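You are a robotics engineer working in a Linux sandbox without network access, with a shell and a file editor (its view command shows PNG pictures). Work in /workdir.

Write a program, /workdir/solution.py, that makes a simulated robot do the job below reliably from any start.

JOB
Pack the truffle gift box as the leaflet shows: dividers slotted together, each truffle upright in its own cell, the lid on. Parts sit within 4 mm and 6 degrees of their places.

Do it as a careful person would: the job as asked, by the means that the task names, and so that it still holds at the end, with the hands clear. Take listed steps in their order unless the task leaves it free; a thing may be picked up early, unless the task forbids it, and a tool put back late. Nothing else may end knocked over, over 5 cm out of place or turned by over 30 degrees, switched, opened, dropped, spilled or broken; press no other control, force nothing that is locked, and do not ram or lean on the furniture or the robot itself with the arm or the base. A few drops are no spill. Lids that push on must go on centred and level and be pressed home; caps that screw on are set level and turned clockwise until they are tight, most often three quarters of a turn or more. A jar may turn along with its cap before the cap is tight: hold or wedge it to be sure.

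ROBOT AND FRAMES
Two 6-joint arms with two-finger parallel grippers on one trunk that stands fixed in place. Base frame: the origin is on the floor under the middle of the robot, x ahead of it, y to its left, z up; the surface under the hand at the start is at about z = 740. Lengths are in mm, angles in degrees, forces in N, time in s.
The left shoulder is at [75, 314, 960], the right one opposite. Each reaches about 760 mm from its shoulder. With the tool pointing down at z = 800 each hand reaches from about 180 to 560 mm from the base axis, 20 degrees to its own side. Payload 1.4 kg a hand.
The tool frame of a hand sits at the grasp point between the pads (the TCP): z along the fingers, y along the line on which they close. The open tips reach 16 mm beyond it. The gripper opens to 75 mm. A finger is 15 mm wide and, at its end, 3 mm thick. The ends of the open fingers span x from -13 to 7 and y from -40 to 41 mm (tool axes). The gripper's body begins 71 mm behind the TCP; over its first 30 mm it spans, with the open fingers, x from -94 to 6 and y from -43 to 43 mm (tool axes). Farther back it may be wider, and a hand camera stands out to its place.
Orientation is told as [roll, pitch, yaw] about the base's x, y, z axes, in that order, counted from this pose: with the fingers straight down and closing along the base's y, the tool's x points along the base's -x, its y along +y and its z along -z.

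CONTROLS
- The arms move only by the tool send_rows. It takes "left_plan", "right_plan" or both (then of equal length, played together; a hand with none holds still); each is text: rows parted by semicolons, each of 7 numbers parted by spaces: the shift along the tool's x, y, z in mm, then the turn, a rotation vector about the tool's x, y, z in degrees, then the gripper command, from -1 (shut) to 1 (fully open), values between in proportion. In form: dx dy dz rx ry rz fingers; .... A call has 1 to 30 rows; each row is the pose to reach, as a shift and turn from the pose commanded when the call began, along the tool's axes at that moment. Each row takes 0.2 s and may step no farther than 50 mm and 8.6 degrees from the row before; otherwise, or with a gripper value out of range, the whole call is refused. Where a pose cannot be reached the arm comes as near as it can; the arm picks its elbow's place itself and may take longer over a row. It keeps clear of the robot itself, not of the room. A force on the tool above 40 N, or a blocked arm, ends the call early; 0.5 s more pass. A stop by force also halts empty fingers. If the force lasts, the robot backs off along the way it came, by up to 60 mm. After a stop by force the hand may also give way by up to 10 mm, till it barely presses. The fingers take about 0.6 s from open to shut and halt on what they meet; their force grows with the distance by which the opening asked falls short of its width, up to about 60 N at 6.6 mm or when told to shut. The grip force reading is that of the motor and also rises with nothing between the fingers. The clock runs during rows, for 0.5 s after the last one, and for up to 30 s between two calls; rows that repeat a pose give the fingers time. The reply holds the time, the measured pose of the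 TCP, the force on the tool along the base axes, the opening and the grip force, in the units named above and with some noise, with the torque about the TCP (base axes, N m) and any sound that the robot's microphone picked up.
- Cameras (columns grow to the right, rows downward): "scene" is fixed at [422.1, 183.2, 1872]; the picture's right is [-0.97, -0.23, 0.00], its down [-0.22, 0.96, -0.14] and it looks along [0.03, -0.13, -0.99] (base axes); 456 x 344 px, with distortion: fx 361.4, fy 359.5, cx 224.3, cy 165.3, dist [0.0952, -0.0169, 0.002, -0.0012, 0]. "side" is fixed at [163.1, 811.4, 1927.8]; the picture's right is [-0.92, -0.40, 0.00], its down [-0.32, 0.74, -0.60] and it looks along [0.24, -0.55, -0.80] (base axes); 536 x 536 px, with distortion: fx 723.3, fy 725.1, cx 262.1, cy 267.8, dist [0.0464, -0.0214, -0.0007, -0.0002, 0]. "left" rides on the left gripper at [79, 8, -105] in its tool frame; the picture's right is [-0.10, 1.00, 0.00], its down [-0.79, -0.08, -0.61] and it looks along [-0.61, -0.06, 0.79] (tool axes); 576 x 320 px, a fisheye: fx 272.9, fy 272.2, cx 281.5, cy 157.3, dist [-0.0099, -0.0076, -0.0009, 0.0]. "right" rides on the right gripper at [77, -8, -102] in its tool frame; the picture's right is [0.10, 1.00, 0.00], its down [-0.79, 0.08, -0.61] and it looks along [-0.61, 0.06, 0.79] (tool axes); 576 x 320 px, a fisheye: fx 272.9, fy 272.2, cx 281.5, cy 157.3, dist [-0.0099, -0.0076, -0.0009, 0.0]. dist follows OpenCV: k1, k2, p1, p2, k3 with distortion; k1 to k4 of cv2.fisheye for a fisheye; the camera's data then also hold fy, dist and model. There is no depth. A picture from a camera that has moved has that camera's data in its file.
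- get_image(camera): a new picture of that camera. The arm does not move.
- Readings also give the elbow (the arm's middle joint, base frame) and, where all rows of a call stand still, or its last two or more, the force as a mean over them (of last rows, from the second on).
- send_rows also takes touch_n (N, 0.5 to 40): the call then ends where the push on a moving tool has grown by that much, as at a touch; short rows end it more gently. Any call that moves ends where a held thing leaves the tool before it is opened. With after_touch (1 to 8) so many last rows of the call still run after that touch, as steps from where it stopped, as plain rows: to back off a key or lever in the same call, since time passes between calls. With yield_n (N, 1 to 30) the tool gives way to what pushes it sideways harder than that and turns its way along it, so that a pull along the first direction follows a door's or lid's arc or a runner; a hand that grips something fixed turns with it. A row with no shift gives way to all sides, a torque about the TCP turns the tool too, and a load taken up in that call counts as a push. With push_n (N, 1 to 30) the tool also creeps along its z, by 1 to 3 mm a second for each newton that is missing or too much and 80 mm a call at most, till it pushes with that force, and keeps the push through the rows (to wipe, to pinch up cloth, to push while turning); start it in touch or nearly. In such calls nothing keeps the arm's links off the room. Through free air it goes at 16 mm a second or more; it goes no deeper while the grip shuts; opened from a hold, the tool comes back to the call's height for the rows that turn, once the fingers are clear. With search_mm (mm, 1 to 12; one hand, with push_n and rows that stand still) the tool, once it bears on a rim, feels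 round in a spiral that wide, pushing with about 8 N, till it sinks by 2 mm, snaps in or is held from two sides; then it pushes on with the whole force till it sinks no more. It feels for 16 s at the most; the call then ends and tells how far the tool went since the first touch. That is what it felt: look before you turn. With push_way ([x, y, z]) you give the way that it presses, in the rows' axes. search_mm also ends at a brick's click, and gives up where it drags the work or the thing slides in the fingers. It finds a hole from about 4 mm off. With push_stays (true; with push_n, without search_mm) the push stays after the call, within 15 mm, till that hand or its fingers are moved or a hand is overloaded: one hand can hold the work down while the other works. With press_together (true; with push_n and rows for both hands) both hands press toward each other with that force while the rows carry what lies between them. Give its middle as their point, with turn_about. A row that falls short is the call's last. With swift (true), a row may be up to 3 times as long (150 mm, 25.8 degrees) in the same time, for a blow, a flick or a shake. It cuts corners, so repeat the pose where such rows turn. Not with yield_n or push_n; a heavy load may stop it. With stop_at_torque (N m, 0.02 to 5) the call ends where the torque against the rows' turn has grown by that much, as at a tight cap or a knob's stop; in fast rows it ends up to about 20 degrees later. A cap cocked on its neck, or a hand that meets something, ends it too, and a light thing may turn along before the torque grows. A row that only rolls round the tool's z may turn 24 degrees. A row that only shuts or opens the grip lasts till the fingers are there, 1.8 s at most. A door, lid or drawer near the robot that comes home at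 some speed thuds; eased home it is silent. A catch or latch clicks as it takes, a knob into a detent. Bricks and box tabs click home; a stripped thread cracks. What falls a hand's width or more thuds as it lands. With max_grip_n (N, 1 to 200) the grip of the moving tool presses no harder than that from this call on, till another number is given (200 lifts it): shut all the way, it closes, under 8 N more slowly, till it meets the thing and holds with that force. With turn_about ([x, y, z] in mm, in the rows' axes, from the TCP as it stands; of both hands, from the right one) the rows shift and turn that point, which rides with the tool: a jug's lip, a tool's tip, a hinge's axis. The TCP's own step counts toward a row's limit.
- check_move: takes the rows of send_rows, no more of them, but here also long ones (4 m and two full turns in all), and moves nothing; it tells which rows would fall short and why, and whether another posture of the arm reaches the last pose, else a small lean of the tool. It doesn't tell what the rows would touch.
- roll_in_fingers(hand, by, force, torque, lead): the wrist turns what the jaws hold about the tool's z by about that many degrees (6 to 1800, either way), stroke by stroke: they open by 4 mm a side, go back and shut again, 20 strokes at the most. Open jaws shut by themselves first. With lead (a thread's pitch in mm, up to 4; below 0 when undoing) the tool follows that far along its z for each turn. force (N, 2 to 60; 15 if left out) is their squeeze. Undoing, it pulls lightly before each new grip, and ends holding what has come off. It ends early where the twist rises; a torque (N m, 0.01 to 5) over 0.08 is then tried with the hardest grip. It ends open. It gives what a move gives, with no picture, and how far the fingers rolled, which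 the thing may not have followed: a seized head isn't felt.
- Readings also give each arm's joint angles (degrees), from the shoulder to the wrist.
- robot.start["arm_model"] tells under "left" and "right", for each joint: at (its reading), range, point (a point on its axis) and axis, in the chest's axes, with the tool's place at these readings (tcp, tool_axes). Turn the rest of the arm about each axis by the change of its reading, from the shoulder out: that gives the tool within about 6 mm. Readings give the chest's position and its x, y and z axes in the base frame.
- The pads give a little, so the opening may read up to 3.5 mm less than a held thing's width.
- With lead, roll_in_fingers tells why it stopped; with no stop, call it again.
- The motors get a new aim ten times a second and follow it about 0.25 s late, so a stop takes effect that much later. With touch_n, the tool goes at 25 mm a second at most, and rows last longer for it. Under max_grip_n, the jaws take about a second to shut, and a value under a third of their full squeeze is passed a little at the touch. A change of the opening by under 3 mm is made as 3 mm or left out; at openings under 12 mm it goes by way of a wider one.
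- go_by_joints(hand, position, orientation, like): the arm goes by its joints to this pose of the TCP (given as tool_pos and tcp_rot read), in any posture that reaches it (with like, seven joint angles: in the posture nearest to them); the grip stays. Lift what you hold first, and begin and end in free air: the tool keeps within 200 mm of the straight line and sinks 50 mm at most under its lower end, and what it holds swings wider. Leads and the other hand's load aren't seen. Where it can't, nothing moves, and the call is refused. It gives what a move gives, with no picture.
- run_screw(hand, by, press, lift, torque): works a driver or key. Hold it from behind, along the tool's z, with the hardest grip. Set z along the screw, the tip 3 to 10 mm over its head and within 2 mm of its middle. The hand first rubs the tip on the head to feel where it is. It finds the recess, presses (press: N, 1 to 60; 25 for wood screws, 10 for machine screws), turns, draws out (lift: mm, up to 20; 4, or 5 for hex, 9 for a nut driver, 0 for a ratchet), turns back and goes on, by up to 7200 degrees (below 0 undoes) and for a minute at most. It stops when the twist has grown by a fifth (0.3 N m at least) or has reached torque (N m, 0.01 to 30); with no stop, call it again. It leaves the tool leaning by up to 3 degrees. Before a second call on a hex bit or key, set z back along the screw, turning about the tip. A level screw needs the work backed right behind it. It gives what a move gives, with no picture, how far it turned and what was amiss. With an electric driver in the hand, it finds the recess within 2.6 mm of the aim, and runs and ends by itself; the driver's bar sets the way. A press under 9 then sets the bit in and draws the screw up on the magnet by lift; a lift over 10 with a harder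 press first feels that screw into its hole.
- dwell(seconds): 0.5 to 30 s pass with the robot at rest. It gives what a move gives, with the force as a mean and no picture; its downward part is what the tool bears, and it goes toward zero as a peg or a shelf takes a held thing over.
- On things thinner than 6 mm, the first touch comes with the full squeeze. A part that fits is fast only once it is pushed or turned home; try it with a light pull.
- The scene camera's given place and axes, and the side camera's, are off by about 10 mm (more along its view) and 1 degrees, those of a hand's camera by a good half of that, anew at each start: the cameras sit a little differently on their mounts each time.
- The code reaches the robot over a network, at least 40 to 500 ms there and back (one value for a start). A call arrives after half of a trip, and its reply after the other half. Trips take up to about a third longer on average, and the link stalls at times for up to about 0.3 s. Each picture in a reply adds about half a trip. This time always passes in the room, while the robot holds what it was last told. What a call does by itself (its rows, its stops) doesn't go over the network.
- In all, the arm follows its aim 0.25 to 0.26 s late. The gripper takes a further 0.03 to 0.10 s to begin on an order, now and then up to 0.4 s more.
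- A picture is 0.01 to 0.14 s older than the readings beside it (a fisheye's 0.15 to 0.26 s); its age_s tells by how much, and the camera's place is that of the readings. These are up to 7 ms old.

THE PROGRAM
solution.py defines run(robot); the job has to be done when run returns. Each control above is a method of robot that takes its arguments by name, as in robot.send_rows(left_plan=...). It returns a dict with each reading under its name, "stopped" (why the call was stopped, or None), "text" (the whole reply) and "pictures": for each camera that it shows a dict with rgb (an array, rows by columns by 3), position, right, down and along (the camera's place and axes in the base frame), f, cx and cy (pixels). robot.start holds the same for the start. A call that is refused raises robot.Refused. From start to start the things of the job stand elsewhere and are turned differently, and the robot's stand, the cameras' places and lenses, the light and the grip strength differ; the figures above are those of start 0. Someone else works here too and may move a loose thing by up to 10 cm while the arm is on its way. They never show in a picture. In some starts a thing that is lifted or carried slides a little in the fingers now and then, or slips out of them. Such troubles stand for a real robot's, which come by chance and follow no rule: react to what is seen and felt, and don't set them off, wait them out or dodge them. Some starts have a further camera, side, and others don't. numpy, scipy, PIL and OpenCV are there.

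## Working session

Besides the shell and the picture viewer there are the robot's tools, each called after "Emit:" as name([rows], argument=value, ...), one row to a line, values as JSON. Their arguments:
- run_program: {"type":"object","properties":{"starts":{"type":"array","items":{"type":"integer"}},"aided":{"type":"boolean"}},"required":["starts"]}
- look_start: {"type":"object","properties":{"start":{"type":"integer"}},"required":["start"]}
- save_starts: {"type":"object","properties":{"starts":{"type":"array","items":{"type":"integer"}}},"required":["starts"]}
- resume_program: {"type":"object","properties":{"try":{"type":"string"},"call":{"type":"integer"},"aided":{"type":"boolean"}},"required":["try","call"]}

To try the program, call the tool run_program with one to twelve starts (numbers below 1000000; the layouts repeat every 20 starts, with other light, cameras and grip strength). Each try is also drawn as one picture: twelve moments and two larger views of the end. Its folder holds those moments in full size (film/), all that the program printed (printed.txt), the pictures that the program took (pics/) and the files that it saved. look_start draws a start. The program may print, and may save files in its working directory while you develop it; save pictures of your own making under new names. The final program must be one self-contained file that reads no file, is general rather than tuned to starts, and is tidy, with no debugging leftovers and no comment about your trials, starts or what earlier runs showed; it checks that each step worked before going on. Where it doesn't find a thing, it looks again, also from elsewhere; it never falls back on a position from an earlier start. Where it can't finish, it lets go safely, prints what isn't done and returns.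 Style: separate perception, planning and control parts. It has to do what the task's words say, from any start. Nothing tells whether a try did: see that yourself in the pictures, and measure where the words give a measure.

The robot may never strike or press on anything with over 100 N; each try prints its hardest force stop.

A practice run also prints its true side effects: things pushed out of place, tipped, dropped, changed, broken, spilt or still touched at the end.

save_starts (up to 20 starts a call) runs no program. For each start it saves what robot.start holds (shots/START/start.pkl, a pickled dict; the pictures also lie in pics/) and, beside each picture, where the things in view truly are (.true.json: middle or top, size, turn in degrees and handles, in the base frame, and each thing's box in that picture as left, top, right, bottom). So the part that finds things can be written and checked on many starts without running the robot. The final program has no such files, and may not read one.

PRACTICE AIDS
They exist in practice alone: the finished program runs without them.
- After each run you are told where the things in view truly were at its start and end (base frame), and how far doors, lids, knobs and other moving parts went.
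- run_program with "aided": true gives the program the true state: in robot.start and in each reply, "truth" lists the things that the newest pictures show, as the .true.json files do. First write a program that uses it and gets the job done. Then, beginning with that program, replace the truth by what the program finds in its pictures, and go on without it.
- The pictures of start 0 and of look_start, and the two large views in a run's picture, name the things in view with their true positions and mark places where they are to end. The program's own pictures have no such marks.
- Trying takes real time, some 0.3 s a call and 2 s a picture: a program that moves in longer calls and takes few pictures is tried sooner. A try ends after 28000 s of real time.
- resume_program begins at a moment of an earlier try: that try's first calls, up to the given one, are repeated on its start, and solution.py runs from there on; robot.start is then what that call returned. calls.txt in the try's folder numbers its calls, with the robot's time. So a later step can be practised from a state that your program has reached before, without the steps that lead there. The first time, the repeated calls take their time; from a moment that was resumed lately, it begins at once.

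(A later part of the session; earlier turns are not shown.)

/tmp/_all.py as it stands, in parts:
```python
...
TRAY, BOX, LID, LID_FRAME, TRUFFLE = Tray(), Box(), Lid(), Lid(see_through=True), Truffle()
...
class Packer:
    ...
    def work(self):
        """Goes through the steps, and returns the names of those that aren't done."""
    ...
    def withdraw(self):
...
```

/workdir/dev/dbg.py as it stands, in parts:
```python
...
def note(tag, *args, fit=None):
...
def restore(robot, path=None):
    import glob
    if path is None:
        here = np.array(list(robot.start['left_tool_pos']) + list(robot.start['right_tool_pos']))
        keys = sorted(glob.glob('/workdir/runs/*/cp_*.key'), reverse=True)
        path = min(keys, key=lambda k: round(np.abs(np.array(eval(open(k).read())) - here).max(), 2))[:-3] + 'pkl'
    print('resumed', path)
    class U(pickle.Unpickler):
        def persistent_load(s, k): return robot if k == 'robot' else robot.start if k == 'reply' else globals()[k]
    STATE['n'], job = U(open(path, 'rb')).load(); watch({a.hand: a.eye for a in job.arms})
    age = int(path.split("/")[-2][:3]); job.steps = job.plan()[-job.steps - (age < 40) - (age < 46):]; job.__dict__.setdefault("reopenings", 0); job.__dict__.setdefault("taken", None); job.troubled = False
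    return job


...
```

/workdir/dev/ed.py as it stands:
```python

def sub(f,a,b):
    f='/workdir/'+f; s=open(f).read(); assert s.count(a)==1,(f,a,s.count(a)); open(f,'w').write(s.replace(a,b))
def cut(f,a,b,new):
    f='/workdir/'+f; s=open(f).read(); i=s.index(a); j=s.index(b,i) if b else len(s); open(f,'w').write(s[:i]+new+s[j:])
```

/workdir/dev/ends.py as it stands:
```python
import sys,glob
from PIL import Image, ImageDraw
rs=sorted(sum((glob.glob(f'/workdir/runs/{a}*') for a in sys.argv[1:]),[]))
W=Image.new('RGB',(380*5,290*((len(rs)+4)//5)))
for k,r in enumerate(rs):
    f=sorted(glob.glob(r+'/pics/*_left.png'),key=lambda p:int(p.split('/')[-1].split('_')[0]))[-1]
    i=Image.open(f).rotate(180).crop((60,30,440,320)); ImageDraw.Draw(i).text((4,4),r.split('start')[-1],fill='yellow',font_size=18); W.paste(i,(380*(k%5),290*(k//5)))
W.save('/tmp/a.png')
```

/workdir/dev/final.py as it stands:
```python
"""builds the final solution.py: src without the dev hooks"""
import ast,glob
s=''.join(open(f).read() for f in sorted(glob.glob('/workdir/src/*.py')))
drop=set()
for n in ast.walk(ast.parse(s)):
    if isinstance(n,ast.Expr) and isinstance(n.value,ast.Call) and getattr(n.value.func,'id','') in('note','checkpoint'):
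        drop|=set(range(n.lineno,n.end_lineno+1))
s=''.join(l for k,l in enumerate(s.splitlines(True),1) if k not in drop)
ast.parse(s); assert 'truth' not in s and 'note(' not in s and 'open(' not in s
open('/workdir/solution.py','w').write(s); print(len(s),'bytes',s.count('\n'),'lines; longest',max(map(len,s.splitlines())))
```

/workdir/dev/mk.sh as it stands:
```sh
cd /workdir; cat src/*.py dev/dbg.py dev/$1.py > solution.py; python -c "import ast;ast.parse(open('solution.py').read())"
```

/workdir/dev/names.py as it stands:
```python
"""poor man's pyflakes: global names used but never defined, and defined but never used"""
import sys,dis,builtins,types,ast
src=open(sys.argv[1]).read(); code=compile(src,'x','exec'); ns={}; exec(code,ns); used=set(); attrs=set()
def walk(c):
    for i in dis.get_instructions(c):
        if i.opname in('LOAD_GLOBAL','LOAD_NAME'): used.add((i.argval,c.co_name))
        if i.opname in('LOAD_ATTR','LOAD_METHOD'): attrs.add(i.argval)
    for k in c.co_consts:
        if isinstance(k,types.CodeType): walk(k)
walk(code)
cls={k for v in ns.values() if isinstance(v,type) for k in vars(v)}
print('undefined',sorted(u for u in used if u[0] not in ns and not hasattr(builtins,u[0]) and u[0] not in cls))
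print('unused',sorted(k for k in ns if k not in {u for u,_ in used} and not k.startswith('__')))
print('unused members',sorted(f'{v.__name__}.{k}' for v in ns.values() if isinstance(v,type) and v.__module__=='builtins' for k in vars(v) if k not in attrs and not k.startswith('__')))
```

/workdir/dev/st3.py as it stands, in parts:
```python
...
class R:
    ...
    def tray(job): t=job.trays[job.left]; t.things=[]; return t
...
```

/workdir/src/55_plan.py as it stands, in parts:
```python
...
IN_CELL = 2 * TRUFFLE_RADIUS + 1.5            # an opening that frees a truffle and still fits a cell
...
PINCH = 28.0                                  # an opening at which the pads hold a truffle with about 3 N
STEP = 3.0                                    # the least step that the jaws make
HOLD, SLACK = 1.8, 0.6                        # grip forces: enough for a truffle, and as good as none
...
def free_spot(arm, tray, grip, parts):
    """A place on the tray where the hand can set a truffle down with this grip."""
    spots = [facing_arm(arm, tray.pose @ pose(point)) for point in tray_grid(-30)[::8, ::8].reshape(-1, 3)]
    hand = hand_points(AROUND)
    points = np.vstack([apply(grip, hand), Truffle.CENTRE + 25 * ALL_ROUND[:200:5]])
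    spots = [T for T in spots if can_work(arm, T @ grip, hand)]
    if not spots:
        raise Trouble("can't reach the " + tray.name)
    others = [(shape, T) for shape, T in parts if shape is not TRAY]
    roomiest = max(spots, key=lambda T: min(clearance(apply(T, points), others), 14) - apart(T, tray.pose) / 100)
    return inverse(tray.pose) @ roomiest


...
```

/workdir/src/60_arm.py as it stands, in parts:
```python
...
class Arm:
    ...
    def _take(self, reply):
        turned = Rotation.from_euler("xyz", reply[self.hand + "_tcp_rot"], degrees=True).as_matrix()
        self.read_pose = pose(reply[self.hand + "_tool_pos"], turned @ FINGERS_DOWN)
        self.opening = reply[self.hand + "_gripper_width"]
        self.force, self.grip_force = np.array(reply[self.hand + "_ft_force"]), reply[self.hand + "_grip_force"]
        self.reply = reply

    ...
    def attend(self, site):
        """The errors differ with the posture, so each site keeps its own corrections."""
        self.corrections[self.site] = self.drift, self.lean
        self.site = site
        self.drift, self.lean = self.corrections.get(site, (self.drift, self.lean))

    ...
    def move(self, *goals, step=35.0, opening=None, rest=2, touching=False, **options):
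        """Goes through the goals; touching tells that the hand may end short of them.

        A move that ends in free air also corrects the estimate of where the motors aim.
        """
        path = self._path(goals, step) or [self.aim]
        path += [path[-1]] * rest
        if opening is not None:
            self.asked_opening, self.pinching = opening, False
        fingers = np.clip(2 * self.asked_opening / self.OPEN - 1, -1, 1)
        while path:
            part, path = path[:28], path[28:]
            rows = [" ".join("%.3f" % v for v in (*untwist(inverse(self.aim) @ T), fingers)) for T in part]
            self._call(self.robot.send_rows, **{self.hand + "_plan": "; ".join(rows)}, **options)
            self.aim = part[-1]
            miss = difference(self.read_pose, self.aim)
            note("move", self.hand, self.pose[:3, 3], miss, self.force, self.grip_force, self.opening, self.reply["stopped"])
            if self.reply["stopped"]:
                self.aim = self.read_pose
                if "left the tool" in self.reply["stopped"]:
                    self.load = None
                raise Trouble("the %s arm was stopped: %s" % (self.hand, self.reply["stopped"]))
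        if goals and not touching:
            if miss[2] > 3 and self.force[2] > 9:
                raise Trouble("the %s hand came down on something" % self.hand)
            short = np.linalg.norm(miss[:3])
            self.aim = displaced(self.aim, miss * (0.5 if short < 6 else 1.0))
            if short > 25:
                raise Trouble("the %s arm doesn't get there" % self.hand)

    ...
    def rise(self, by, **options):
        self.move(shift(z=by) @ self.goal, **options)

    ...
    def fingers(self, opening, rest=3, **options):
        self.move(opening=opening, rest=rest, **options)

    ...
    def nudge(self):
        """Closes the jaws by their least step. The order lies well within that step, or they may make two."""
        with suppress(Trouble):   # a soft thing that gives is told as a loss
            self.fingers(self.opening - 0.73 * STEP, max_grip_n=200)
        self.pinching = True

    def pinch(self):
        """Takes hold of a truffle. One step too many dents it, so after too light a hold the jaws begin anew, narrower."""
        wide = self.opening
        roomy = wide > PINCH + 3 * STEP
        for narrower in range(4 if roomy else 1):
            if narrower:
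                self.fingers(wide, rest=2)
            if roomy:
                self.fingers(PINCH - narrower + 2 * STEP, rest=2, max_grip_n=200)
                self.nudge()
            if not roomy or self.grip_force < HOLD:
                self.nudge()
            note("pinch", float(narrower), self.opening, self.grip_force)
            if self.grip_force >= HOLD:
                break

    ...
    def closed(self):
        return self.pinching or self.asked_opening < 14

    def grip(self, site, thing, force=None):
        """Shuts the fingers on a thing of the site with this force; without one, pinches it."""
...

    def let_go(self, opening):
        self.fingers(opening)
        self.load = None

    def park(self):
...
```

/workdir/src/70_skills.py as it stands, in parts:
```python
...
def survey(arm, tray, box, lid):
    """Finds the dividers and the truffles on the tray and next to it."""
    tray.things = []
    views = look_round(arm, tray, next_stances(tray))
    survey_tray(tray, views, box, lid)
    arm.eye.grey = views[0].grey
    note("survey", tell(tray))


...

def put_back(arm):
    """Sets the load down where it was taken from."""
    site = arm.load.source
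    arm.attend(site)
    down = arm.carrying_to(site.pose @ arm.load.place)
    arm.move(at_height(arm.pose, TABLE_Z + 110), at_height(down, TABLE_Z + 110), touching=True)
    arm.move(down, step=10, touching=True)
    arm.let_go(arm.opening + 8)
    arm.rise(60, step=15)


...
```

```bash
cd /workdir && sed -n '/^class Site/,/^class Eye/p' src/45_eye.py | head -90; grep -n "class Site" src/*.py; cat src/50_survey.py
```

```text
class Site:
    """A tray, the box or the lid, with the things that stand on or in it."""

    def __init__(self, name, shape):
        self.name, self.shape, self.things = name, shape, []
        self.pose = self.last_seen = self.home = None
        self.surveys = 0

    def take_hint(self, found):
        """Takes a rough new pose, unless it only confirms the old one or lies farther off than anything gets pushed."""
        if self.pose is None:
            self.pose = found
        elif self.shape is not LID and self.last_seen is not None and apart(self.last_seen, found) > 160:
            return
        elif apart(self.pose, found) > 25 or abs(wrap(heading(self.pose) - heading(found), 180)) > 6:
            self.pose = facing(found, heading(self.pose))

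    def distance(self, thing):
        """How far ahead of the robot the thing stands."""
        return (self.pose @ thing.place)[0, 3]

    def parts(self, without=None):
        return [(thing.shape, thing.place) for thing in self.things if thing is not without]

    @property
    def truffles(self):
        return [thing for thing in self.things if isinstance(thing.shape, Truffle)]

    def hides(self, points, eye, without=None):
        return np.any([shape.hides(apply(inverse(T), points), apply(inverse(T), eye))
                       for shape, T in [(self.shape, np.eye(4))] + self.parts(without)], 0)

    def sights(self, view, eye, placer, others):
        """The edges by which the site is found. Loose cards only hide others: their places are less sure."""
        parts, sights = [(self.shape, np.eye(4))] + self.parts(), []
        for channel in {view.suited_to(shape): None for shape, _ in parts if not isinstance(shape, Divider)}:
            own = [part for part in parts if view.suited_to(part[0]) is channel]
            rest = [part for part in parts if view.suited_to(part[0]) is not channel]
            sights.append((channel, visible_edges(own, eye, rest + list(others)), placer))
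        return sights

    def align(self, view):
        """Corrects the view's pose by all that is listed on the site."""
        back = inverse(view.pose)
        sights = self.sights(view, view.pose[:3, 3], lambda x: back @ twist(x), [])
        fit = Fit(sights, (3, 3, 2.5, 0.5, 0.5, 1), slack=1.75).search(draws=1000)
        note("align", fit.support, fit.x)
        view.pose = inverse(back @ twist(fit.x))

    def fit(self, thing, views, spread=(2, 2, 1)):
        """Fits the thing's place to the views; returns how much of its outline they confirm.

        The spread is (along, across, turn). A card may also lean; its top is what counts.
        """
        others = self.parts(thing) + [(self.shape, np.eye(4))]
        top, free = shift(z=CARD_HEIGHT - 4), np.eye(6)[[0, 1, 5, 3]]
        spread = np.array([*spread, 2.0]) * ((1, 1, 0.001, 0.001) if isinstance(thing.shape, Truffle) else 1)

        def placed(x):
            return thing.place @ top @ twist(x @ free) @ inverse(top)

        def prepared(x):
            T = placed(x)
            sights = [(view.suited_to(thing.shape),
                       visible_edges([(thing.shape, T)], view.pose[:3, 3], others).moved(inverse(T)),
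                       lambda x, back=inverse(view.pose): back @ placed(x)) for view in views]
            return Fit(sights, spread, x, slack=1.3)

        fit = prepared(np.zeros(4))
        fit = fit.search(draws=600, finalists=3) if max(spread) > 2 else fit.refine((4, 3))
        fit = prepared(fit.x).refine((3, 2))
        note("fit", thing.kind, fit.support, fit.x, fit=fit if len(views) == 1 else None)
        if fit.support > 0.4:
            thing.place = thing.place @ planar(fit.x)
        return fit.support


# How far a look may correct (the site's shift, its turn, the hand's height, its lean).
NEAR, FAR, UNKNOWN = (4, 1.5, 2.5, 0.7), (35, 10, 4, 1), (18, 4, 5, 3.5)


class Eye:
src/45_eye.py:11:class Site:


FLAVOURS = ("carob", "coconut", "raspberry")
GRID_STEP = 2.5
CLEARLY = 0.08   # by how much a lying truffle has to fit the views better than a standing one

# Colours against the trays' grey, as the logarithms of red over green, blue over green, and green.
MATERIALS = {"carob": (0.33, -0.18, -0.75), "coconut": (0.05, -0.04, 0.05), "raspberry": (0.62, 0.17, -0.55),
             "cup": (0.18, -0.13, -1.45), "pale wood": (0.2, -0.26, -0.35), "wood": (0.28, -0.45, -0.45),
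             "gold": (0.28, -1.0, -0.55)}
CUP = list(MATERIALS).index("cup")


def directions(count):
    """Unit vectors, spread evenly all round."""
    z = 1 - (2 * np.arange(count) + 1) / count
    angles = np.arange(count) * np.pi * (3 - np.sqrt(5))
    return np.stack([np.sqrt(1 - z * z) * np.cos(angles), np.sqrt(1 - z * z) * np.sin(angles), z], 1)


ALL_ROUND = directions(400)


def level_grid(half_length, half_width, z):
    steps = [np.arange(-half, half, GRID_STEP) for half in (half_length, half_width)]
    return np.stack(np.meshgrid(*steps, [z]), -1)[:, :, 0]


def within(points, size, margin=0.0):
    return np.all(np.abs(points[..., :2]) < size[:2] + margin, -1)


def tray_grid(margin):
    """Points on a tray and on the table round it, in the tray's frame."""
    grid = level_grid(*TRAY_SIZE[:2] + margin, 0.0)
    grid[within(grid, TRAY_SIZE), 2] = TRAY_SIZE[2]
    return grid


def clear_of(points, site, other, size, margin):
    """Of these points in the site's frame, those that lie outside the other site."""
    return points[~within(apply(inverse(other.pose) @ site.pose, points), size, margin)]


def tray_colour(views):
    """The tray's own colour: the commonest tint on it, which neither shadows, glare nor the things on it shift."""
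    colours = np.vstack([colours[shown] for colours, shown in (view.sample(tray_grid(-5)[::6, ::6]) for view in views)])
    colours = colours[colours.max(1) < 245] + 1
    if len(colours) < 20:
        return views[0].grey
    tints = np.log(colours / colours[:, 1:2])
    alike = np.array([np.linalg.norm(tints - tint, axis=1) < 0.06 for tint in tints])
    plain = alike[alike.sum(1).argmax()]
    return np.exp(np.median(tints[plain], 0)) * np.median(colours[plain, 1])


def materials(view, points):
    """For each point, 1 for the material that its colour is nearest to; all 0 where it doesn't show."""
    colours, shown = view.sample(points)
    red, green, blue = np.moveaxis(np.log(colours / view.grey + 0.03), -1, 0)
    away = np.stack([red - green, blue - green, green], -1)[..., None, :] - list(MATERIALS.values())
    return np.eye(len(MATERIALS))[np.linalg.norm(away * (1, 1, 0.12), axis=-1).argmin(-1)] * shown[..., None]


def colour_votes(site, views, truffle):
    """For each point all round a truffle's ball, how much the views vote for each material."""
    normals, votes = rotate(truffle.place, ALL_ROUND), 0.0
    points = apply(truffle.place, Truffle.CENTRE) + TRUFFLE_RADIUS * normals
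    for view in views:
        eye = view.pose[:3, 3]
        facing = (unit(eye - points) * normals).sum(1)
        votes += (facing * (facing > 0.35) * ~site.hides(points, eye, truffle))[:, None] * materials(view, points)
    return votes


def colour_fit(votes, shape):
    """For each flavour, the share of the votes that agree with a truffle in this stance."""
    sweet = ALL_ROUND @ shape.axis > -0.15
    return (votes[sweet, :CUP].sum(0) + votes[~sweet, CUP].sum()) / max(votes.sum(), 1)


def flavour(site, views, truffle):
    """A truffle's kind by its colour; None if mostly something else shows there. Cups often look like carob."""
    votes = colour_votes(site, views, truffle).sum(0)
    best = (votes[:len(FLAVOURS)] * (0.4, 1, 1)).argmax()
    note("flavour", FLAVOURS[best], float(votes[:CUP + 1].sum() / max(votes.sum(), 1)), votes)
    return FLAVOURS[best] if votes[:CUP + 1].sum() > 0.5 * votes.sum() and votes[best] > 8 else None


def as_toppled(site, views, truffle, support):
    """The upright truffle laid over, and how much of that outline shows, if that fits the views clearly better; else None.

    Where the cup's colour shows tells the most. The outline counts too, but little in a cell, which hides most of it.
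    """
    weight = 0.1 if site.shape is BOX and any(in_cell(truffle, cell) for cell in CELLS) else 1.0
    votes = colour_votes(site, views, truffle)
    upright = colour_fit(votes, TRUFFLE).max() + weight * support
    options = []
    for shape in sorted(TOPPLED, key=lambda shape: -colour_fit(votes, shape).max())[:12]:
        if colour_fit(votes, shape).max() + weight > upright + CLEARLY:
            guess = Thing("truffle", shape, truffle.place)
            shown = site.fit(guess, views)
            agreement = colour_fit(colour_votes(site, views, guess), shape)
            guess.kind = FLAVOURS[agreement.argmax()]
            options.append((agreement.max() + weight * shown - upright, guess, shown))
    gain, *best = max(options, key=lambda option: option[0], default=(0, None))
    note("stance", float(support), float(gain), weight)
    return best if gain > CLEARLY and votes.sum() > 25 else None


def add_truffle(site, views, place, spread, least, least_toppled):
    """Adds a truffle to the site's list if one shows near this place, with at least that share of its outline."""
    truffle = Thing("truffle", TRUFFLE, place)
    support = site.fit(truffle, views, (spread, spread, 1))
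    truffle.kind = flavour(site, views, truffle)
    if not truffle.kind:
        return False
    toppled = as_toppled(site, views, truffle, support)
    if toppled:
        (truffle, support), least = toppled, least_toppled
    if support > least:
        site.things.append(truffle)
    return support > least


def truffle_scores(site, views, feet):
    """How much the views look as if a truffle were on each of these points, 0 to 1: by its ball, or by that and its cup."""
    total, count = 0.0, 0.0
    for view in views:
        eye, T = view.pose[:3, 3], inverse(view.pose)
        ball = [part[:, 3:-2] for part in Truffle.rims(feet + Truffle.CENTRE, eye, 18)]
        points, tangents = map(np.hstack, zip(ball, Truffle.cups(feet, eye, 5)))
        at, normals = view.outline(apply(T, points), rotate(T, tangents))
        crowns = feet + Truffle.CENTRE + (0, 0, 8)
        telling = view.telling(at) * ~site.hides(crowns, eye)[:, None]
        sweet = ~materials(view, crowns)[:, CUP + 1:].any(1, keepdims=True)
        total += view.edge_response(at, normals, False, 2) * (telling > 0) * sweet
        count += telling
    least = min(1.6, 0.7 * len(views))
    return np.max([total[:, :n].mean(1) / np.maximum(count[:, :n].mean(1), least) for n in (ball[0].shape[1], None)], 0)


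def find_truffles(site, views, feet, least):
    """Adds to the site's list the truffles that stand or lie on any of these points."""
    scores = np.concatenate([truffle_scores(site, views, part) for part in np.array_split(feet, 14)])
    for _ in range(30):
        best = scores.argmax()
        if scores[best] < 0.3:
            break
        note("peak", float(scores[best]), feet[best])
        found = add_truffle(site, views, pose(feet[best]), 2, least, 0.8)
        scores[np.linalg.norm(feet - feet[best], axis=1) < TRUFFLE_RADIUS * (1.7 if found else 0.7)] = 0


def survey_tray(tray, views, box, lid):
    """Lists the dividers and the truffles on the tray and next to it.

    The tray's rim alone may leave a view some pixels off, so the things first found serve to align the views anew.
    """
    grey = tray_colour(views)
    for _ in range(2):
        for view in views:
            view.grey = grey
            if tray.truffles:
                tray.align(view)
        tray.things = []
        find_dividers(tray, views)
        feet = clear_of(clear_of(tray_grid(40).reshape(-1, 3), tray, box, BOX_SIZE, 5), tray, lid, LID_SIZE, 5)
        for card in tray.things:
            feet = feet[~within(apply(inverse(card.place), feet), np.array([card.shape.half + 5, TRUFFLE_RADIUS - 2]))]
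        find_truffles(tray, views, feet, 0.6)
        if not tray.truffles:
            break


def survey_box(box, views, trays):
    """Lists anew the truffles in the box's cells, on top of them, and on the table round the box."""
    box.things = [thing for thing in box.things if thing not in box.truffles or any(in_cell(thing, cell) for cell in CELLS)]
    feet = level_grid(*BOX_SIZE[:2] + (170, 110), 0.0).reshape(-1, 3)
    for site, size, margin in [(box, BOX_SIZE, 10)] + [(tray, TRAY_SIZE, 0) for tray in trays]:
        feet = clear_of(feet, box, site, size, margin)
    find_truffles(box, views, np.vstack([feet, level_grid(*BOX_SIZE[:2] - 15, RIB_TOP).reshape(-1, 3)]), 0.72)
    for cell in CELLS:
        check_cell(box, views, cell)


def in_cell(thing, cell):
    return thing.kind in FLAVOURS and np.linalg.norm(thing.place[:3, 3] - cell[:3, 3]) < 12


def check_cell(box, views, cell):
    """Lists anew what is in the cell. A truffle that still stands there keeps its kind."""
    known = next((thing for thing in box.things if in_cell(thing, cell)), None)
    box.things = [thing for thing in box.things if thing is not known]
    support = box.fit(known, views, (3, 3, 1)) if known and known.shape is TRUFFLE else 0
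    if support > 0.3 and flavour(box, views, known) and not as_toppled(box, views, known, support):
        box.things.append(known)
    else:
        add_truffle(box, views, cell, 3, 0.3, 0.35)


def find_seated(box, views, kind, place):
    """Adds a divider to the box's list if it shows at its place there."""
    thing = Thing(kind, SEATED[kind], place)
    shows = box.fit(thing, views, (0.5, 1, 0.5)) > 0.5
    if shows:
        box.things.append(Thing(kind, thing.shape, place))
    return shows


def gold_on_grey(view, points):
    """How much these points look like gold card on a tray, 0 to 1."""
    return np.clip((yellowness(view.sample(points)[0]) - yellowness(view.grey) - 0.06) / 0.12, 0, 1)


def gold_anywhere(view, points):
    return np.clip((view.golden.colours(view.pixels(apply(inverse(view.pose), points)))[..., 0] - DULL) / 70, 0, 1)


def gold_map(views, grid, heights, gold_at):
    """How gold it looks at these heights over each point of the grid."""
    columns = grid[:, :, None] + np.outer(heights, UP)
    shown = [view.sample(columns)[1] for view in views]
    gold = sum((gold_at(view, columns) * seen).mean(-1) for view, seen in zip(views, shown))
    return (gold / np.maximum(sum(seen.mean(-1) for seen in shown), 0.8)).astype(np.float32)


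def gold_bars(gold, grid, least):
    """The straight gold lines in such a map, the clearest first, as (score, pose of the middle, length)."""
    yaws = np.arange(0, 180, 3.0)
    half = int(SHORT_DIVIDER.half / GRID_STEP)
    bar = np.zeros((2 * half + 1,) * 2, np.float32)
    bar[half] = 1 / len(bar)
    bars = [cv2.warpAffine(bar, cv2.getRotationMatrix2D((half, half), -yaw, 1), bar.shape) for yaw in yaws]
    for _ in range(8):
        scores = np.array([cv2.filter2D(gold, -1, bar, borderType=cv2.BORDER_CONSTANT) for bar in bars])
        k, row, column = np.unravel_index(scores.argmax(), scores.shape)
        if scores[k, row, column] < least:
            break
        place = flat_pose(*grid[row, column], yaws[k])
        along, across = np.moveaxis(apply(inverse(place), grid)[..., :2], -1, 0)
        strip = (np.abs(across) < 4) & (np.abs(along) < 125) & (gold > 0.6 * scores[k, row, column])
        first, last = np.percentile(along[strip], (2, 98))
        gold[(np.abs(across) < 25) & (np.abs(along) < 125)] = 0
        note("bar", float(scores[k, row, column]), place[:3, 3], yaws[k], float(last - first))
        yield scores[k, row, column], place @ shift((first + last) / 2), last - first


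def find_dividers(tray, views):
    """Adds to the tray's list the dividers that stand upright on it."""
    grid = tray_grid(0)
    for score, place, length in gold_bars(gold_map(views, grid, (3, 7, 11, 15, 19), gold_on_grey), grid, 0.33):
        kind = "long divider" if length > 127 else "short divider"
        thing = Thing(kind, UPRIGHT[kind], place)
        if length > 90 and score + tray.fit(thing, views, (5, 1.5, 1)) > 1:
            tray.things.append(thing)


def parts_of(sites, frame=np.eye(4)):
    """These sites and all on them, as (shape, pose in the frame)."""
    return [(shape, inverse(frame) @ site.pose @ T)
            for site in sites for shape, T in [(site.shape, np.eye(4))] + site.parts()]


def without_cards(views, site, sites):
    """The views, which are posed on the site, with the dividers that these sites list left out."""
    cards = [(shape, T) for shape, T in parts_of(sites, site.pose) if isinstance(shape, (Divider, Seated))]
    for view, (shape, T) in product(views, cards):
        low, high = np.add(shape.blocks[0], [[-3], [3]])
        view.hide(apply(inverse(view.pose) @ T, np.array(list(product(*np.linspace(low, high, 4).T)))), 2)
    return views


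def spot_card(site, views):
    """Roughly where the middle of a dropped card is, on or near the site; None if none shows."""
    half, heights = (TRAY_SIZE[:2] + (40, 170), (5, 12, 19)) if site.shape is TRAY else (BOX_SIZE[:2] + 90, (8, 20, 35, 50))
    grids = [level_grid(*half, z) for z in heights]
    bars = [next(gold_bars(gold_map(views, grid, (-2, 2), gold_anywhere), grid, 0.4), (0, None)) for grid in grids]
    return max(bars, key=lambda bar: bar[0])[1]


def fit_dropped(views, shape, middle, others):
    """Fits a card that may stand, lean or lie about there; returns how much of it the views confirm, and its pose."""
    def prepared(T, spread):
        foot = shift(z=-CARD_HEIGHT / 2)
        return Fit([(view.golden, visible_edges([(shape, T @ foot)], view.pose[:3, 3], others).moved(inverse(T)),
                     lambda x, back=inverse(view.pose): back @ T @ twist(x)) for view in views], spread, slack=1.75)

    results = []
    for lean in range(-90, 90, 30):
        T = middle @ turn(x=lean)
        T = T @ twist(prepared(T, (15, 6, 6, 12, 4, 4)).search(draws=3000, finalists=4).x)
        for _ in range(2):
            fit = prepared(T, (4, 2, 2, 6, 1.5, 1.5)).refine((4, 3, 2))
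            T = T @ twist(fit.x)
        note("dropped", lean, float(fit.quality), float(fit.support), T[:3, 3], heading(T), float(lean_of(T)), fit=fit)
        results.append((fit.support, T @ turn(x=180 * (T[2, 2] < 0)) @ shift(z=-CARD_HEIGHT / 2)))
    return max(results, key=lambda result: result[0])


def notch_contrast(views, shape, T):
    """How clearly a card's slots show where this pose has them."""
    points, total = shape.notches[:, None] + np.outer((-7, 7, *range(-3, 4)), (1, 0, 0)), 0.0
    for view in views:
        colours, shown = view.sample(apply(T, points))
        against_flanks = np.linalg.norm(colours[:, 2:, None] - colours[:, None, :2], axis=-1).min(-1)
        total += against_flanks.max(1) @ shown.all(1)
    note("notches", float(total))
    return total


def find_dropped(views, kind, middle, others):
    """The card that is about there, or None. Of one that lies, its slots tell which edge is its top."""
    support, T = fit_dropped(views, Dropped(UPRIGHT[kind]), middle, others)
    if abs(lean_of(T)) > STEEPEST:
        T = max((T, T @ shift(z=CARD_HEIGHT) @ turn(x=180)), key=lambda T: notch_contrast(views, UPRIGHT[kind], T))
    return Thing(kind, UPRIGHT[kind], T) if support > 0.6 else None
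```

```bash
cd /workdir && python - <<'EOF'
import sys; sys.path.insert(0,'dev')
from ed import *
sub('src/60_arm.py','''    def let_go(self, opening):
        self.fingers(opening)
''','''    def let_go(self, opening):
        """Opens this far, but by no less than what the jaws take for a step."""
        self.fingers(max(opening, self.opening + 0.8 * STEP))
''')
sub('src/60_arm.py','return self.pinching or self.asked_opening < 14','return self.pinching or self.asked_opening < 14 or self.grip_force > HOLD')
sub('src/60_arm.py','''if "left the tool" in self.reply["stopped"]:''','''if "left the tool" in self.reply["stopped"] and not (self.pinching and self.grip_force > HOLD):''')
sub('src/60_arm.py','self.opening - 0.73 * STEP','self.opening - 0.76 * STEP')
sub('src/60_arm.py','''            if not roomy or self.grip_force < HOLD:
                self.nudge()''','''            if not roomy or self.grip_force < HOLD and self.opening > PINCH - narrower + 1.2:
                self.nudge()''')
sub('src/45_eye.py','''        self.surveys = 0
''','''        self.surveys, self.earlier = 0, []   # how often it was surveyed, and the truffles listed before the last time
''')
sub('src/70_skills.py','''next to it."""
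    tray.things = []
''','''next to it."""
    tray.earlier, tray.things = tray.truffles or tray.earlier, []
''')
sub('src/55_plan.py','''    """A place on the tray where the hand can set a truffle down with this grip."""''','''    """A place on the tray where the hand can set a truffle down with this grip. One survey alone may miss a truffle."""''')
sub('src/55_plan.py','''if shape is not TRAY]
''','''if shape is not TRAY] + [(t.shape, tray.pose @ t.place) for t in tray.earlier]
''')
sub('src/70_skills.py','''    put_back(arm)
    note("rescued"''','''    put_back(arm)
    tray.things.append(truffle)
    note("rescued"''')
sub('dev/dbg.py','job.troubled = False\n','job.troubled = False; [t.__dict__.setdefault("earlier", []) for t in job.trays.values()]\n')
EOF
cat > dev/e30.py <<'EOF'


def main(robot):
    import glob
    job = restore(robot, '/workdir/runs/077_start6033/cp_15.pkl'); arm = job.left
    arm._take(robot.start); arm.aim = arm.read_pose; arm.attend(job.box); arm.asked_opening = 29.5
    arm.let_go(IN_CELL); print(arm.opening, arm.grip_force)
    arm.rise(13, step=5, touching=True); arm.fingers(IN_CELL - 5, rest=2); arm.rise(32, step=16); print(arm.opening, arm.grip_force)
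    job.troubled = True
    undone = job.work()
    job.withdraw()
    if undone: print('Not done from', undone[0], len(undone))
EOF
ls runs/077_start6033/cp_*.pkl; grep -n "checkpoint 1[456]" runs/077_start6033/notes.txt; sh dev/mk.sh e30; grep -n "^73[6-9] \|^ *73[6-9]" runs/077_start6033/calls.txt | cut -c1-200; awk 'length>125{print FILENAME": "FNR}' src/*.py
```

```text
runs/077_start6033/cp_01.pkl
runs/077_start6033/cp_02.pkl
runs/077_start6033/cp_03.pkl
runs/077_start6033/cp_04.pkl
runs/077_start6033/cp_05.pkl
runs/077_start6033/cp_06.pkl
runs/077_start6033/cp_07.pkl
runs/077_start6033/cp_08.pkl
runs/077_start6033/cp_09.pkl
runs/077_start6033/cp_10.pkl
runs/077_start6033/cp_11.pkl
runs/077_start6033/cp_12.pkl
runs/077_start6033/cp_13.pkl
runs/077_start6033/cp_14.pkl
runs/077_start6033/cp_15.pkl
runs/077_start6033/cp_16.pkl
runs/077_start6033/cp_17.pkl
runs/077_start6033/cp_18.pkl
1902: 511  301 checkpoint 16 call 511
1943: 536  342 checkpoint 15 call 536
5337: 744  776 checkpoint 14 call 744
736:736 1473.5 s get_image
737:737 1475.5 s send_rows
738:738 1475.9 s get_image
739:739 1478.0 s send_rows
src/70_skills.py: 104
src/70_skills.py: 264
src/70_skills.py: 489
src/70_skills.py: 617
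```

Emit:
resume_program(try="077_start6033", call=737, aided=true)

```text
start 6033: the program crashed; ended at 1485 s after 5 calls; force stops 0; side effects: none; picture: runs/078_start6033/film.png
truly, at the start (base frame, mm): gift box middle [558.0, 17.0, 759.0], turned -55.0 degrees; long divider middle [658.0, 350.0, 759.0], turned -90.0 degrees; long divider middle [698.0, 350.0, 759.0], turned -90.0 degrees; short divider middle [448.0, -275.0, 759.0], turned -90.0 degrees; short divider middle [483.0, -275.0, 759.0], turned -90.0 degrees; short divider middle [518.0, -275.0, 759.0], turned -90.0 degrees; carob truffle middle [468.0, 437.0, 763.0], turned -90.0 degrees; carob truffle middle [468.0, 379.0, 763.0], turned -90.0 degrees; carob truffle middle [468.0, 321.0, 763.0], turned -90.0 degrees; carob truffle middle [468.0, 263.0, 763.0], turned -90.0 degrees; coconut truffle middle [528.0, 437.0, 763.0], turned -90.0 degrees; coconut truffle middle [528.0, 379.0, 763.0], turned -90.0 degrees; coconut truffle middle [528.0, 321.0, 763.0], turned -90.0 degrees; coconut truffle middle [528.0, 263.0, 763.0], turned -90.0 degrees; raspberry truffle middle [588.0, 437.0, 763.0], turned -90.0 degrees; raspberry truffle middle [588.0, 379.0, 763.0], turned -90.0 degrees
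truly, at the end (base frame, mm): gift box middle [409.0, 21.0, 759.0], turned -89.0 degrees; long divider middle [431.0, 21.0, 756.0], turned -89.0 degrees; long divider middle [389.0, 20.0, 756.0], turned -89.0 degrees; short divider middle [409.0, 21.0, 756.0], turned -180.0 degrees; short divider middle [411.0, -22.0, 756.0], turned -180.0 degrees; short divider middle [410.0, 63.0, 756.0], turned -179.0 degrees; carob truffle middle [367.0, 88.0, 759.0], turned 65.0 degrees; carob truffle middle [450.0, 85.0, 760.0], turned -99.0 degrees; carob truffle middle [454.0, -41.0, 760.0], turned -96.0 degrees; carob truffle middle [369.0, -42.0, 760.0], turned -84.0 degrees; coconut truffle middle [362.0, 434.0, 762.0], turned -67.0 degrees; coconut truffle middle [387.0, 375.0, 763.0], turned -93.0 degrees; coconut truffle middle [510.0, 329.0, 763.0], turned -128.0 degrees; coconut truffle middle [381.0, 258.0, 763.0], turned -89.0 degrees; raspberry truffle middle [462.0, 442.0, 763.0], turned -38.0 degrees; raspberry truffle middle [447.0, 372.0, 763.0], turned -93.0 degrees
resumed /workdir/runs/077_start6033/cp_15.pkl
32.3 0.1
26.4 0.1
Traceback (most recent call last):
  File "solution.py", line 2781, in run
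    try: main(Spy(robot))
         ~~~~^^^^^^^^^^^^
  File "solution.py", line 2831, in main
    undone = job.work()
  File "solution.py", line 2463, in work
    if not any(self.attempt(name, step, arguments) for _ in range(self.TRIES)):
           ~~~^^^^^^^^^^^^^^^^^^^^^^^^^^^^^^^^^^^^^^^^^^^^^^^^^^^^^^^^^^^^^^^^
  File "solution.py", line 2463, in <genexpr>
    if not any(self.attempt(name, step, arguments) for _ in range(self.TRIES)):
               ~~~~~~~~~~~~^^^^^^^^^^^^^^^^^^^^^^^
  File "solution.py", line 2473, in attempt
    self.recover()
    ~~~~~~~~~~~~^^
  File "solution.py", line 2497, in recover
    if not arm.load and arm.closed:
                        ^^^^^^^^^^
  File "solution.py", line 1771, in closed
    return self.pinching or self.asked_opening < 14 or self.grip_force > HOLD
                                                       ^^^^^^^^^^^^^^^
AttributeError: 'Arm' object has no attribute 'grip_force'
```

```bash
cd /workdir && python - <<'EOF'
import sys; sys.path.insert(0,'dev')
from ed import *
sub('dev/dbg.py','job.troubled = False; [','job.troubled = False; [a.__dict__.setdefault("grip_force", 0) for a in job.arms]; [')
EOF
sh dev/mk.sh e30
```

```text
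(no output)
```

Emit:
resume_program(try="077_start6033", call=737, aided=true)

```text
start 6033: the program ran to its end; ended at 2722 s after 651 calls; force stops 0; side effects: none; picture: runs/079_start6033/film.png
truly, at the start (base frame, mm): gift box middle [558.0, 17.0, 759.0], turned -55.0 degrees; long divider middle [658.0, 350.0, 759.0], turned -90.0 degrees; long divider middle [698.0, 350.0, 759.0], turned -90.0 degrees; short divider middle [448.0, -275.0, 759.0], turned -90.0 degrees; short divider middle [483.0, -275.0, 759.0], turned -90.0 degrees; short divider middle [518.0, -275.0, 759.0], turned -90.0 degrees; carob truffle middle [468.0, 437.0, 763.0], turned -90.0 degrees; carob truffle middle [468.0, 379.0, 763.0], turned -90.0 degrees; carob truffle middle [468.0, 321.0, 763.0], turned -90.0 degrees; carob truffle middle [468.0, 263.0, 763.0], turned -90.0 degrees; coconut truffle middle [528.0, 437.0, 763.0], turned -90.0 degrees; coconut truffle middle [528.0, 379.0, 763.0], turned -90.0 degrees; coconut truffle middle [528.0, 321.0, 763.0], turned -90.0 degrees; coconut truffle middle [528.0, 263.0, 763.0], turned -90.0 degrees; raspberry truffle middle [588.0, 437.0, 763.0], turned -90.0 degrees; raspberry truffle middle [588.0, 379.0, 763.0], turned -90.0 degrees
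truly, at the end (base frame, mm): gift box middle [410.0, 21.0, 759.0], turned -89.0 degrees; long divider middle [431.0, 22.0, 756.0], turned -89.0 degrees; long divider middle [389.0, 21.0, 756.0], turned -89.0 degrees; short divider middle [410.0, 21.0, 756.0], turned -179.0 degrees; short divider middle [411.0, -21.0, 756.0], turned -178.0 degrees; short divider middle [410.0, 64.0, 756.0], turned -178.0 degrees; carob truffle middle [367.0, 84.0, 760.0], turned -109.0 degrees; carob truffle middle [450.0, 85.0, 760.0], turned -99.0 degrees; carob truffle middle [454.0, -41.0, 760.0], turned -96.0 degrees; carob truffle middle [369.0, -42.0, 760.0], turned -84.0 degrees; coconut truffle middle [368.0, 42.0, 760.0], turned -119.0 degrees; coconut truffle middle [409.0, 84.0, 760.0], turned 166.0 degrees; coconut truffle middle [452.0, 1.0, 760.0], turned -130.0 degrees; coconut truffle middle [411.0, -41.0, 760.0], turned -170.0 degrees; raspberry truffle middle [369.0, 0.0, 760.0], turned -108.0 degrees; raspberry truffle middle [410.0, 43.0, 760.0], turned 166.0 degrees
resumed /workdir/runs/077_start6033/cp_15.pkl
32.3 0.1
26.4 0.1
Trouble (place a carob truffle): the left arm was stopped: stopped in row 9 (left hand): the held thing left the tool; the commanded pose is now the measured one
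Trouble (place a carob truffle): lost sight of the carob
```

```bash
cd /workdir && grep -n "TROUBLE\|righting\|rescued\| out \| pinch \|centred\|strays\|inspect\|through" runs/079_start6033/notes.txt | cut -c1-250 | head -70; grep -n -B8 "TROUBLE" runs/079_start6033/notes.txt | cut -c1-200 | head -40; python dev/ends.py 079
```

```text
92: 553   31 strays [('car', 371, 79, 745, 'az150'), ('car', 452, 76, 745), ('car', 370, -50, 745), ('car', 454, -50, 745)] 1
309: 570   67 centred [-4.06  1.75] [(367, 87, 759, 76, 99)]
330: 586   92 out [-1.57 -0.24  0.62  0.18  0.7   0.14] [-0.2  1.5  3. ] [(367, 86, 759, 78, 99)]
332: 587   95 pinch 0.00 28.40 1.60
339: 593  110 rescued [(505, 359, 762, -108, 99)]
814: 609  148 strays [('car', 451, 76, 745), ('car', 369, -50, 745), ('car', 453, -50, 745)] 0
1034: 615  165 righting (np.float64(40.326247603131065), 300, 38, 12, -22)
1050: 629  188 pinch 0.00 29.40 6.10
1054: 632  199 TROUBLE place a carob truffle the left arm was stopped: stopped in row 9 (left hand): the held thing left the tool; the commanded pose is now the measured one
1128: 646  225 strays [('car', 451, 75, 745), ('car', 369, -50, 745), ('car', 453, -50, 745)] 0
2259: 680  310 righting (np.float64(1.700524613050419), 60, 38, 0, -22)
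2274: 693  328 pinch 0.00 28.10 1.00
2279: 697  332 pinch 1.00 27.70 2.60
2285: 702  342 rescued [(349, 312, 763, -105, 74)]
2616: 708  358 righting (np.float64(17.354953899287622), 0, 20, 0, -22)
2630: 720  376 pinch 0.00 28.70 0.00
2635: 724  381 pinch 1.00 28.10 1.70
2640: 728  386 pinch 2.00 27.10 5.00
2646: 733  396 rescued [(331, 420, 763, -107, 0)]
2940: 741  417 TROUBLE place a carob truffle lost sight of the carob
3013: 754  440 strays [('car', 451, 75, 745), ('car', 369, -50, 745), ('car', 454, -51, 745)] 0
3187: 767  467 pinch 0.00 28.10 1.70
3192: 771  471 pinch 1.00 27.70 2.00
3228: 792  501 pinch 0.00 28.10 1.10
3233: 796  505 pinch 1.00 27.70 2.60
3277: 822  544 pinch 0.00 28.10 1.60
3282: 826  548 pinch 1.00 27.40 2.60
3315: 846  582 pinch 0.00 28.70 0.20
3320: 850  586 pinch 1.00 27.40 3.90
4115: 898  681 righting (np.float64(25.22120816610473), 30, -22, 0, 38)
4129: 910  699 pinch 0.00 28.10 0.30
4134: 914  703 pinch 1.00 27.70 2.40
4140: 919  713 rescued [(386, 353, 762, -82, 74)]
4303: 925  728 righting (np.float64(6.146300173421986), 30, -22, 12, 38)
4318: 938  745 pinch 0.00 28.70 0.70
4323: 942  749 pinch 1.00 27.40 3.70
4329: 947  759 rescued [(384, 274, 763, -125, 0)]
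4535: 960  782 pinch 0.00 28.70 1.10
4540: 964  786 pinch 1.00 27.70 4.40
4576: 985  815 pinch 0.00 28.10 2.70
4609:1005  845 pinch 0.00 28.40 0.50
4614:1009  850 pinch 1.00 27.70 1.90
4739:1036  896 righting (np.float64(21.420311487820705), 345, 0, 0, 38)
4754:1049  913 pinch 0.00 28.10 1.90
4760:1054  922 rescued [(462, 442, 763, -38, 74)]
4950:1067  945 pinch 0.00 28.40 2.20
5047:1085  976 righting (np.float64(19.769742225909276), 90, -22, 0, 38)
5063:1099  994 pinch 0.00 28.40 1.30
5068:1103  998 pinch 1.00 27.70 2.40
5074:1108 1008 rescued [(427, 350, 763, -102, 0)]
5119:1121 1029 pinch 0.00 28.10 1.80
5194:1145 1071 inspect -0.4,+0.7 -0.1,-0.8 -1.3,+0.2 -0.7,+0.3 -1.3,-0.8 -0.3,-0.1 +0.2,-0.1 -0.1,-0.4 -0.1,-0.4 -0.8,-0.2 -1.1,-0.9 -0.7,+0.1
5262:1184 1142 through -1.0,+0.4 -0.3,-0.9 -1.4,-0.5 -0.8,-0.1 -2.0,-1.2 -0.5,-0.4 -0.6,-0.2 -0.4,-0.7 -0.8,-0.9 -1.3,-0.5 -1.4,-1.5 -1.5,-0.3
1046- 626  183 stray [510.02 353.35 748.  ] [(505, 359, 762, -108, 99)]
1047- 627  184 move left [505.49 358.97 772.04] [ 0.62  0.63  0.09 -0.08  0.01  0.12] [-0.3 -0.4 -0.3] 0.10 34.00 None
1048- 628  186 move left [505.99 358.97 772.24] [ 1.12  0.63  0.29 -0.04 -0.06  0.08] [ 1.   0.5 -0.4] 1.10 31.40 None
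1049- 629  188 move left [505.79 358.67 772.23] [ 0.92  0.33  0.29 -0.01 -0.13  0.03] [ 3.2  0.8 -0.4] 6.10 29.40 None
1050- 629  188 pinch 0.00 29.40 6.10
1051- 630  190 move left [503.39 358.27 829.35] [-1.48 -0.07 -2.61 -0.02  0.13  0.06] [ 0.9  1.1 -2.5] 6.20 29.40 None
1052- 631  195 move left [349.77 431.73 849.64] [ 0.86  0.05 -0.33  0.08 -0.46 -0.32] [ 1.  -0.1  0.3] 6.10 29.40 None
1053- 632  199 move left [345.84 428.76 786.58] [-3.14 -2.95 11.15 -0.92  1.06 -0.2 ] [ 3.2  0.8 -0.1] 1.30 28.40 stopped in row 9 (left hand): the held thing left the tool; the commanded pose is now 
1054: 632  199 TROUBLE place a carob truffle the left arm was stopped: stopped in row 9 (left hand): the held thing left the tool; the commanded pose is now the measured one
--
2932- 739  411 fit truffle 0.36 [-0.8   0.93 -0.    0.  ]
2933- 739  411 fit truffle 0.36 [ 1.02  1.28 -0.   -0.  ]
2934- 739  411 stance 0.35 0.35 1.00
2935- 739  411 survey [('car', 336, 416, 748), ('ras', 448, 308, 748), ('ras', 452, 366, 748), ('coc', 384, 253, 748), ('ras', 467, 242, 748, 'az-18'), ('coc', 392, 370, 748), ('coc', 514, 321, 748)]
2936- 739  411 room 8.99 33.75
2937- 740  416 move left [332.65 411.01 805.26] [-0.18 -1.24 -0.49 -0.14 -0.07  0.3 ] [-0.4 -0.2  1.9] 0.00 44.90 None
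2938- 741  417 locate left left tray 0.87 [-0.62  3.06  0.56  0.49 -0.48 -0.39]
2939- 741  417 fit carob 0.32 [ 0.23 -0.43  0.    0.  ]
2940: 741  417 TROUBLE place a carob truffle lost sight of the carob
```

View /tmp/a.png

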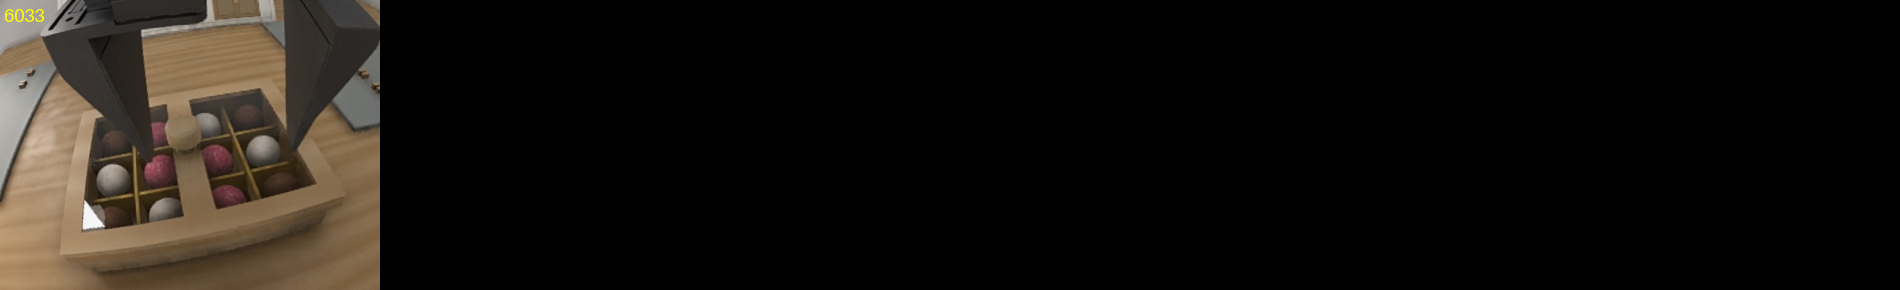

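```bash
cd /workdir && python dev/final.py && python dev/names.py solution.py && cp solution.py old/final_080.py && cp -r src old/src_080 && grep -n -i "trial\|start [0-9]\|earlier run\|TODO" solution.py
```

```text
122443 bytes 2675 lines; longest 125
undefined []
unused ['run']
unused members []
```

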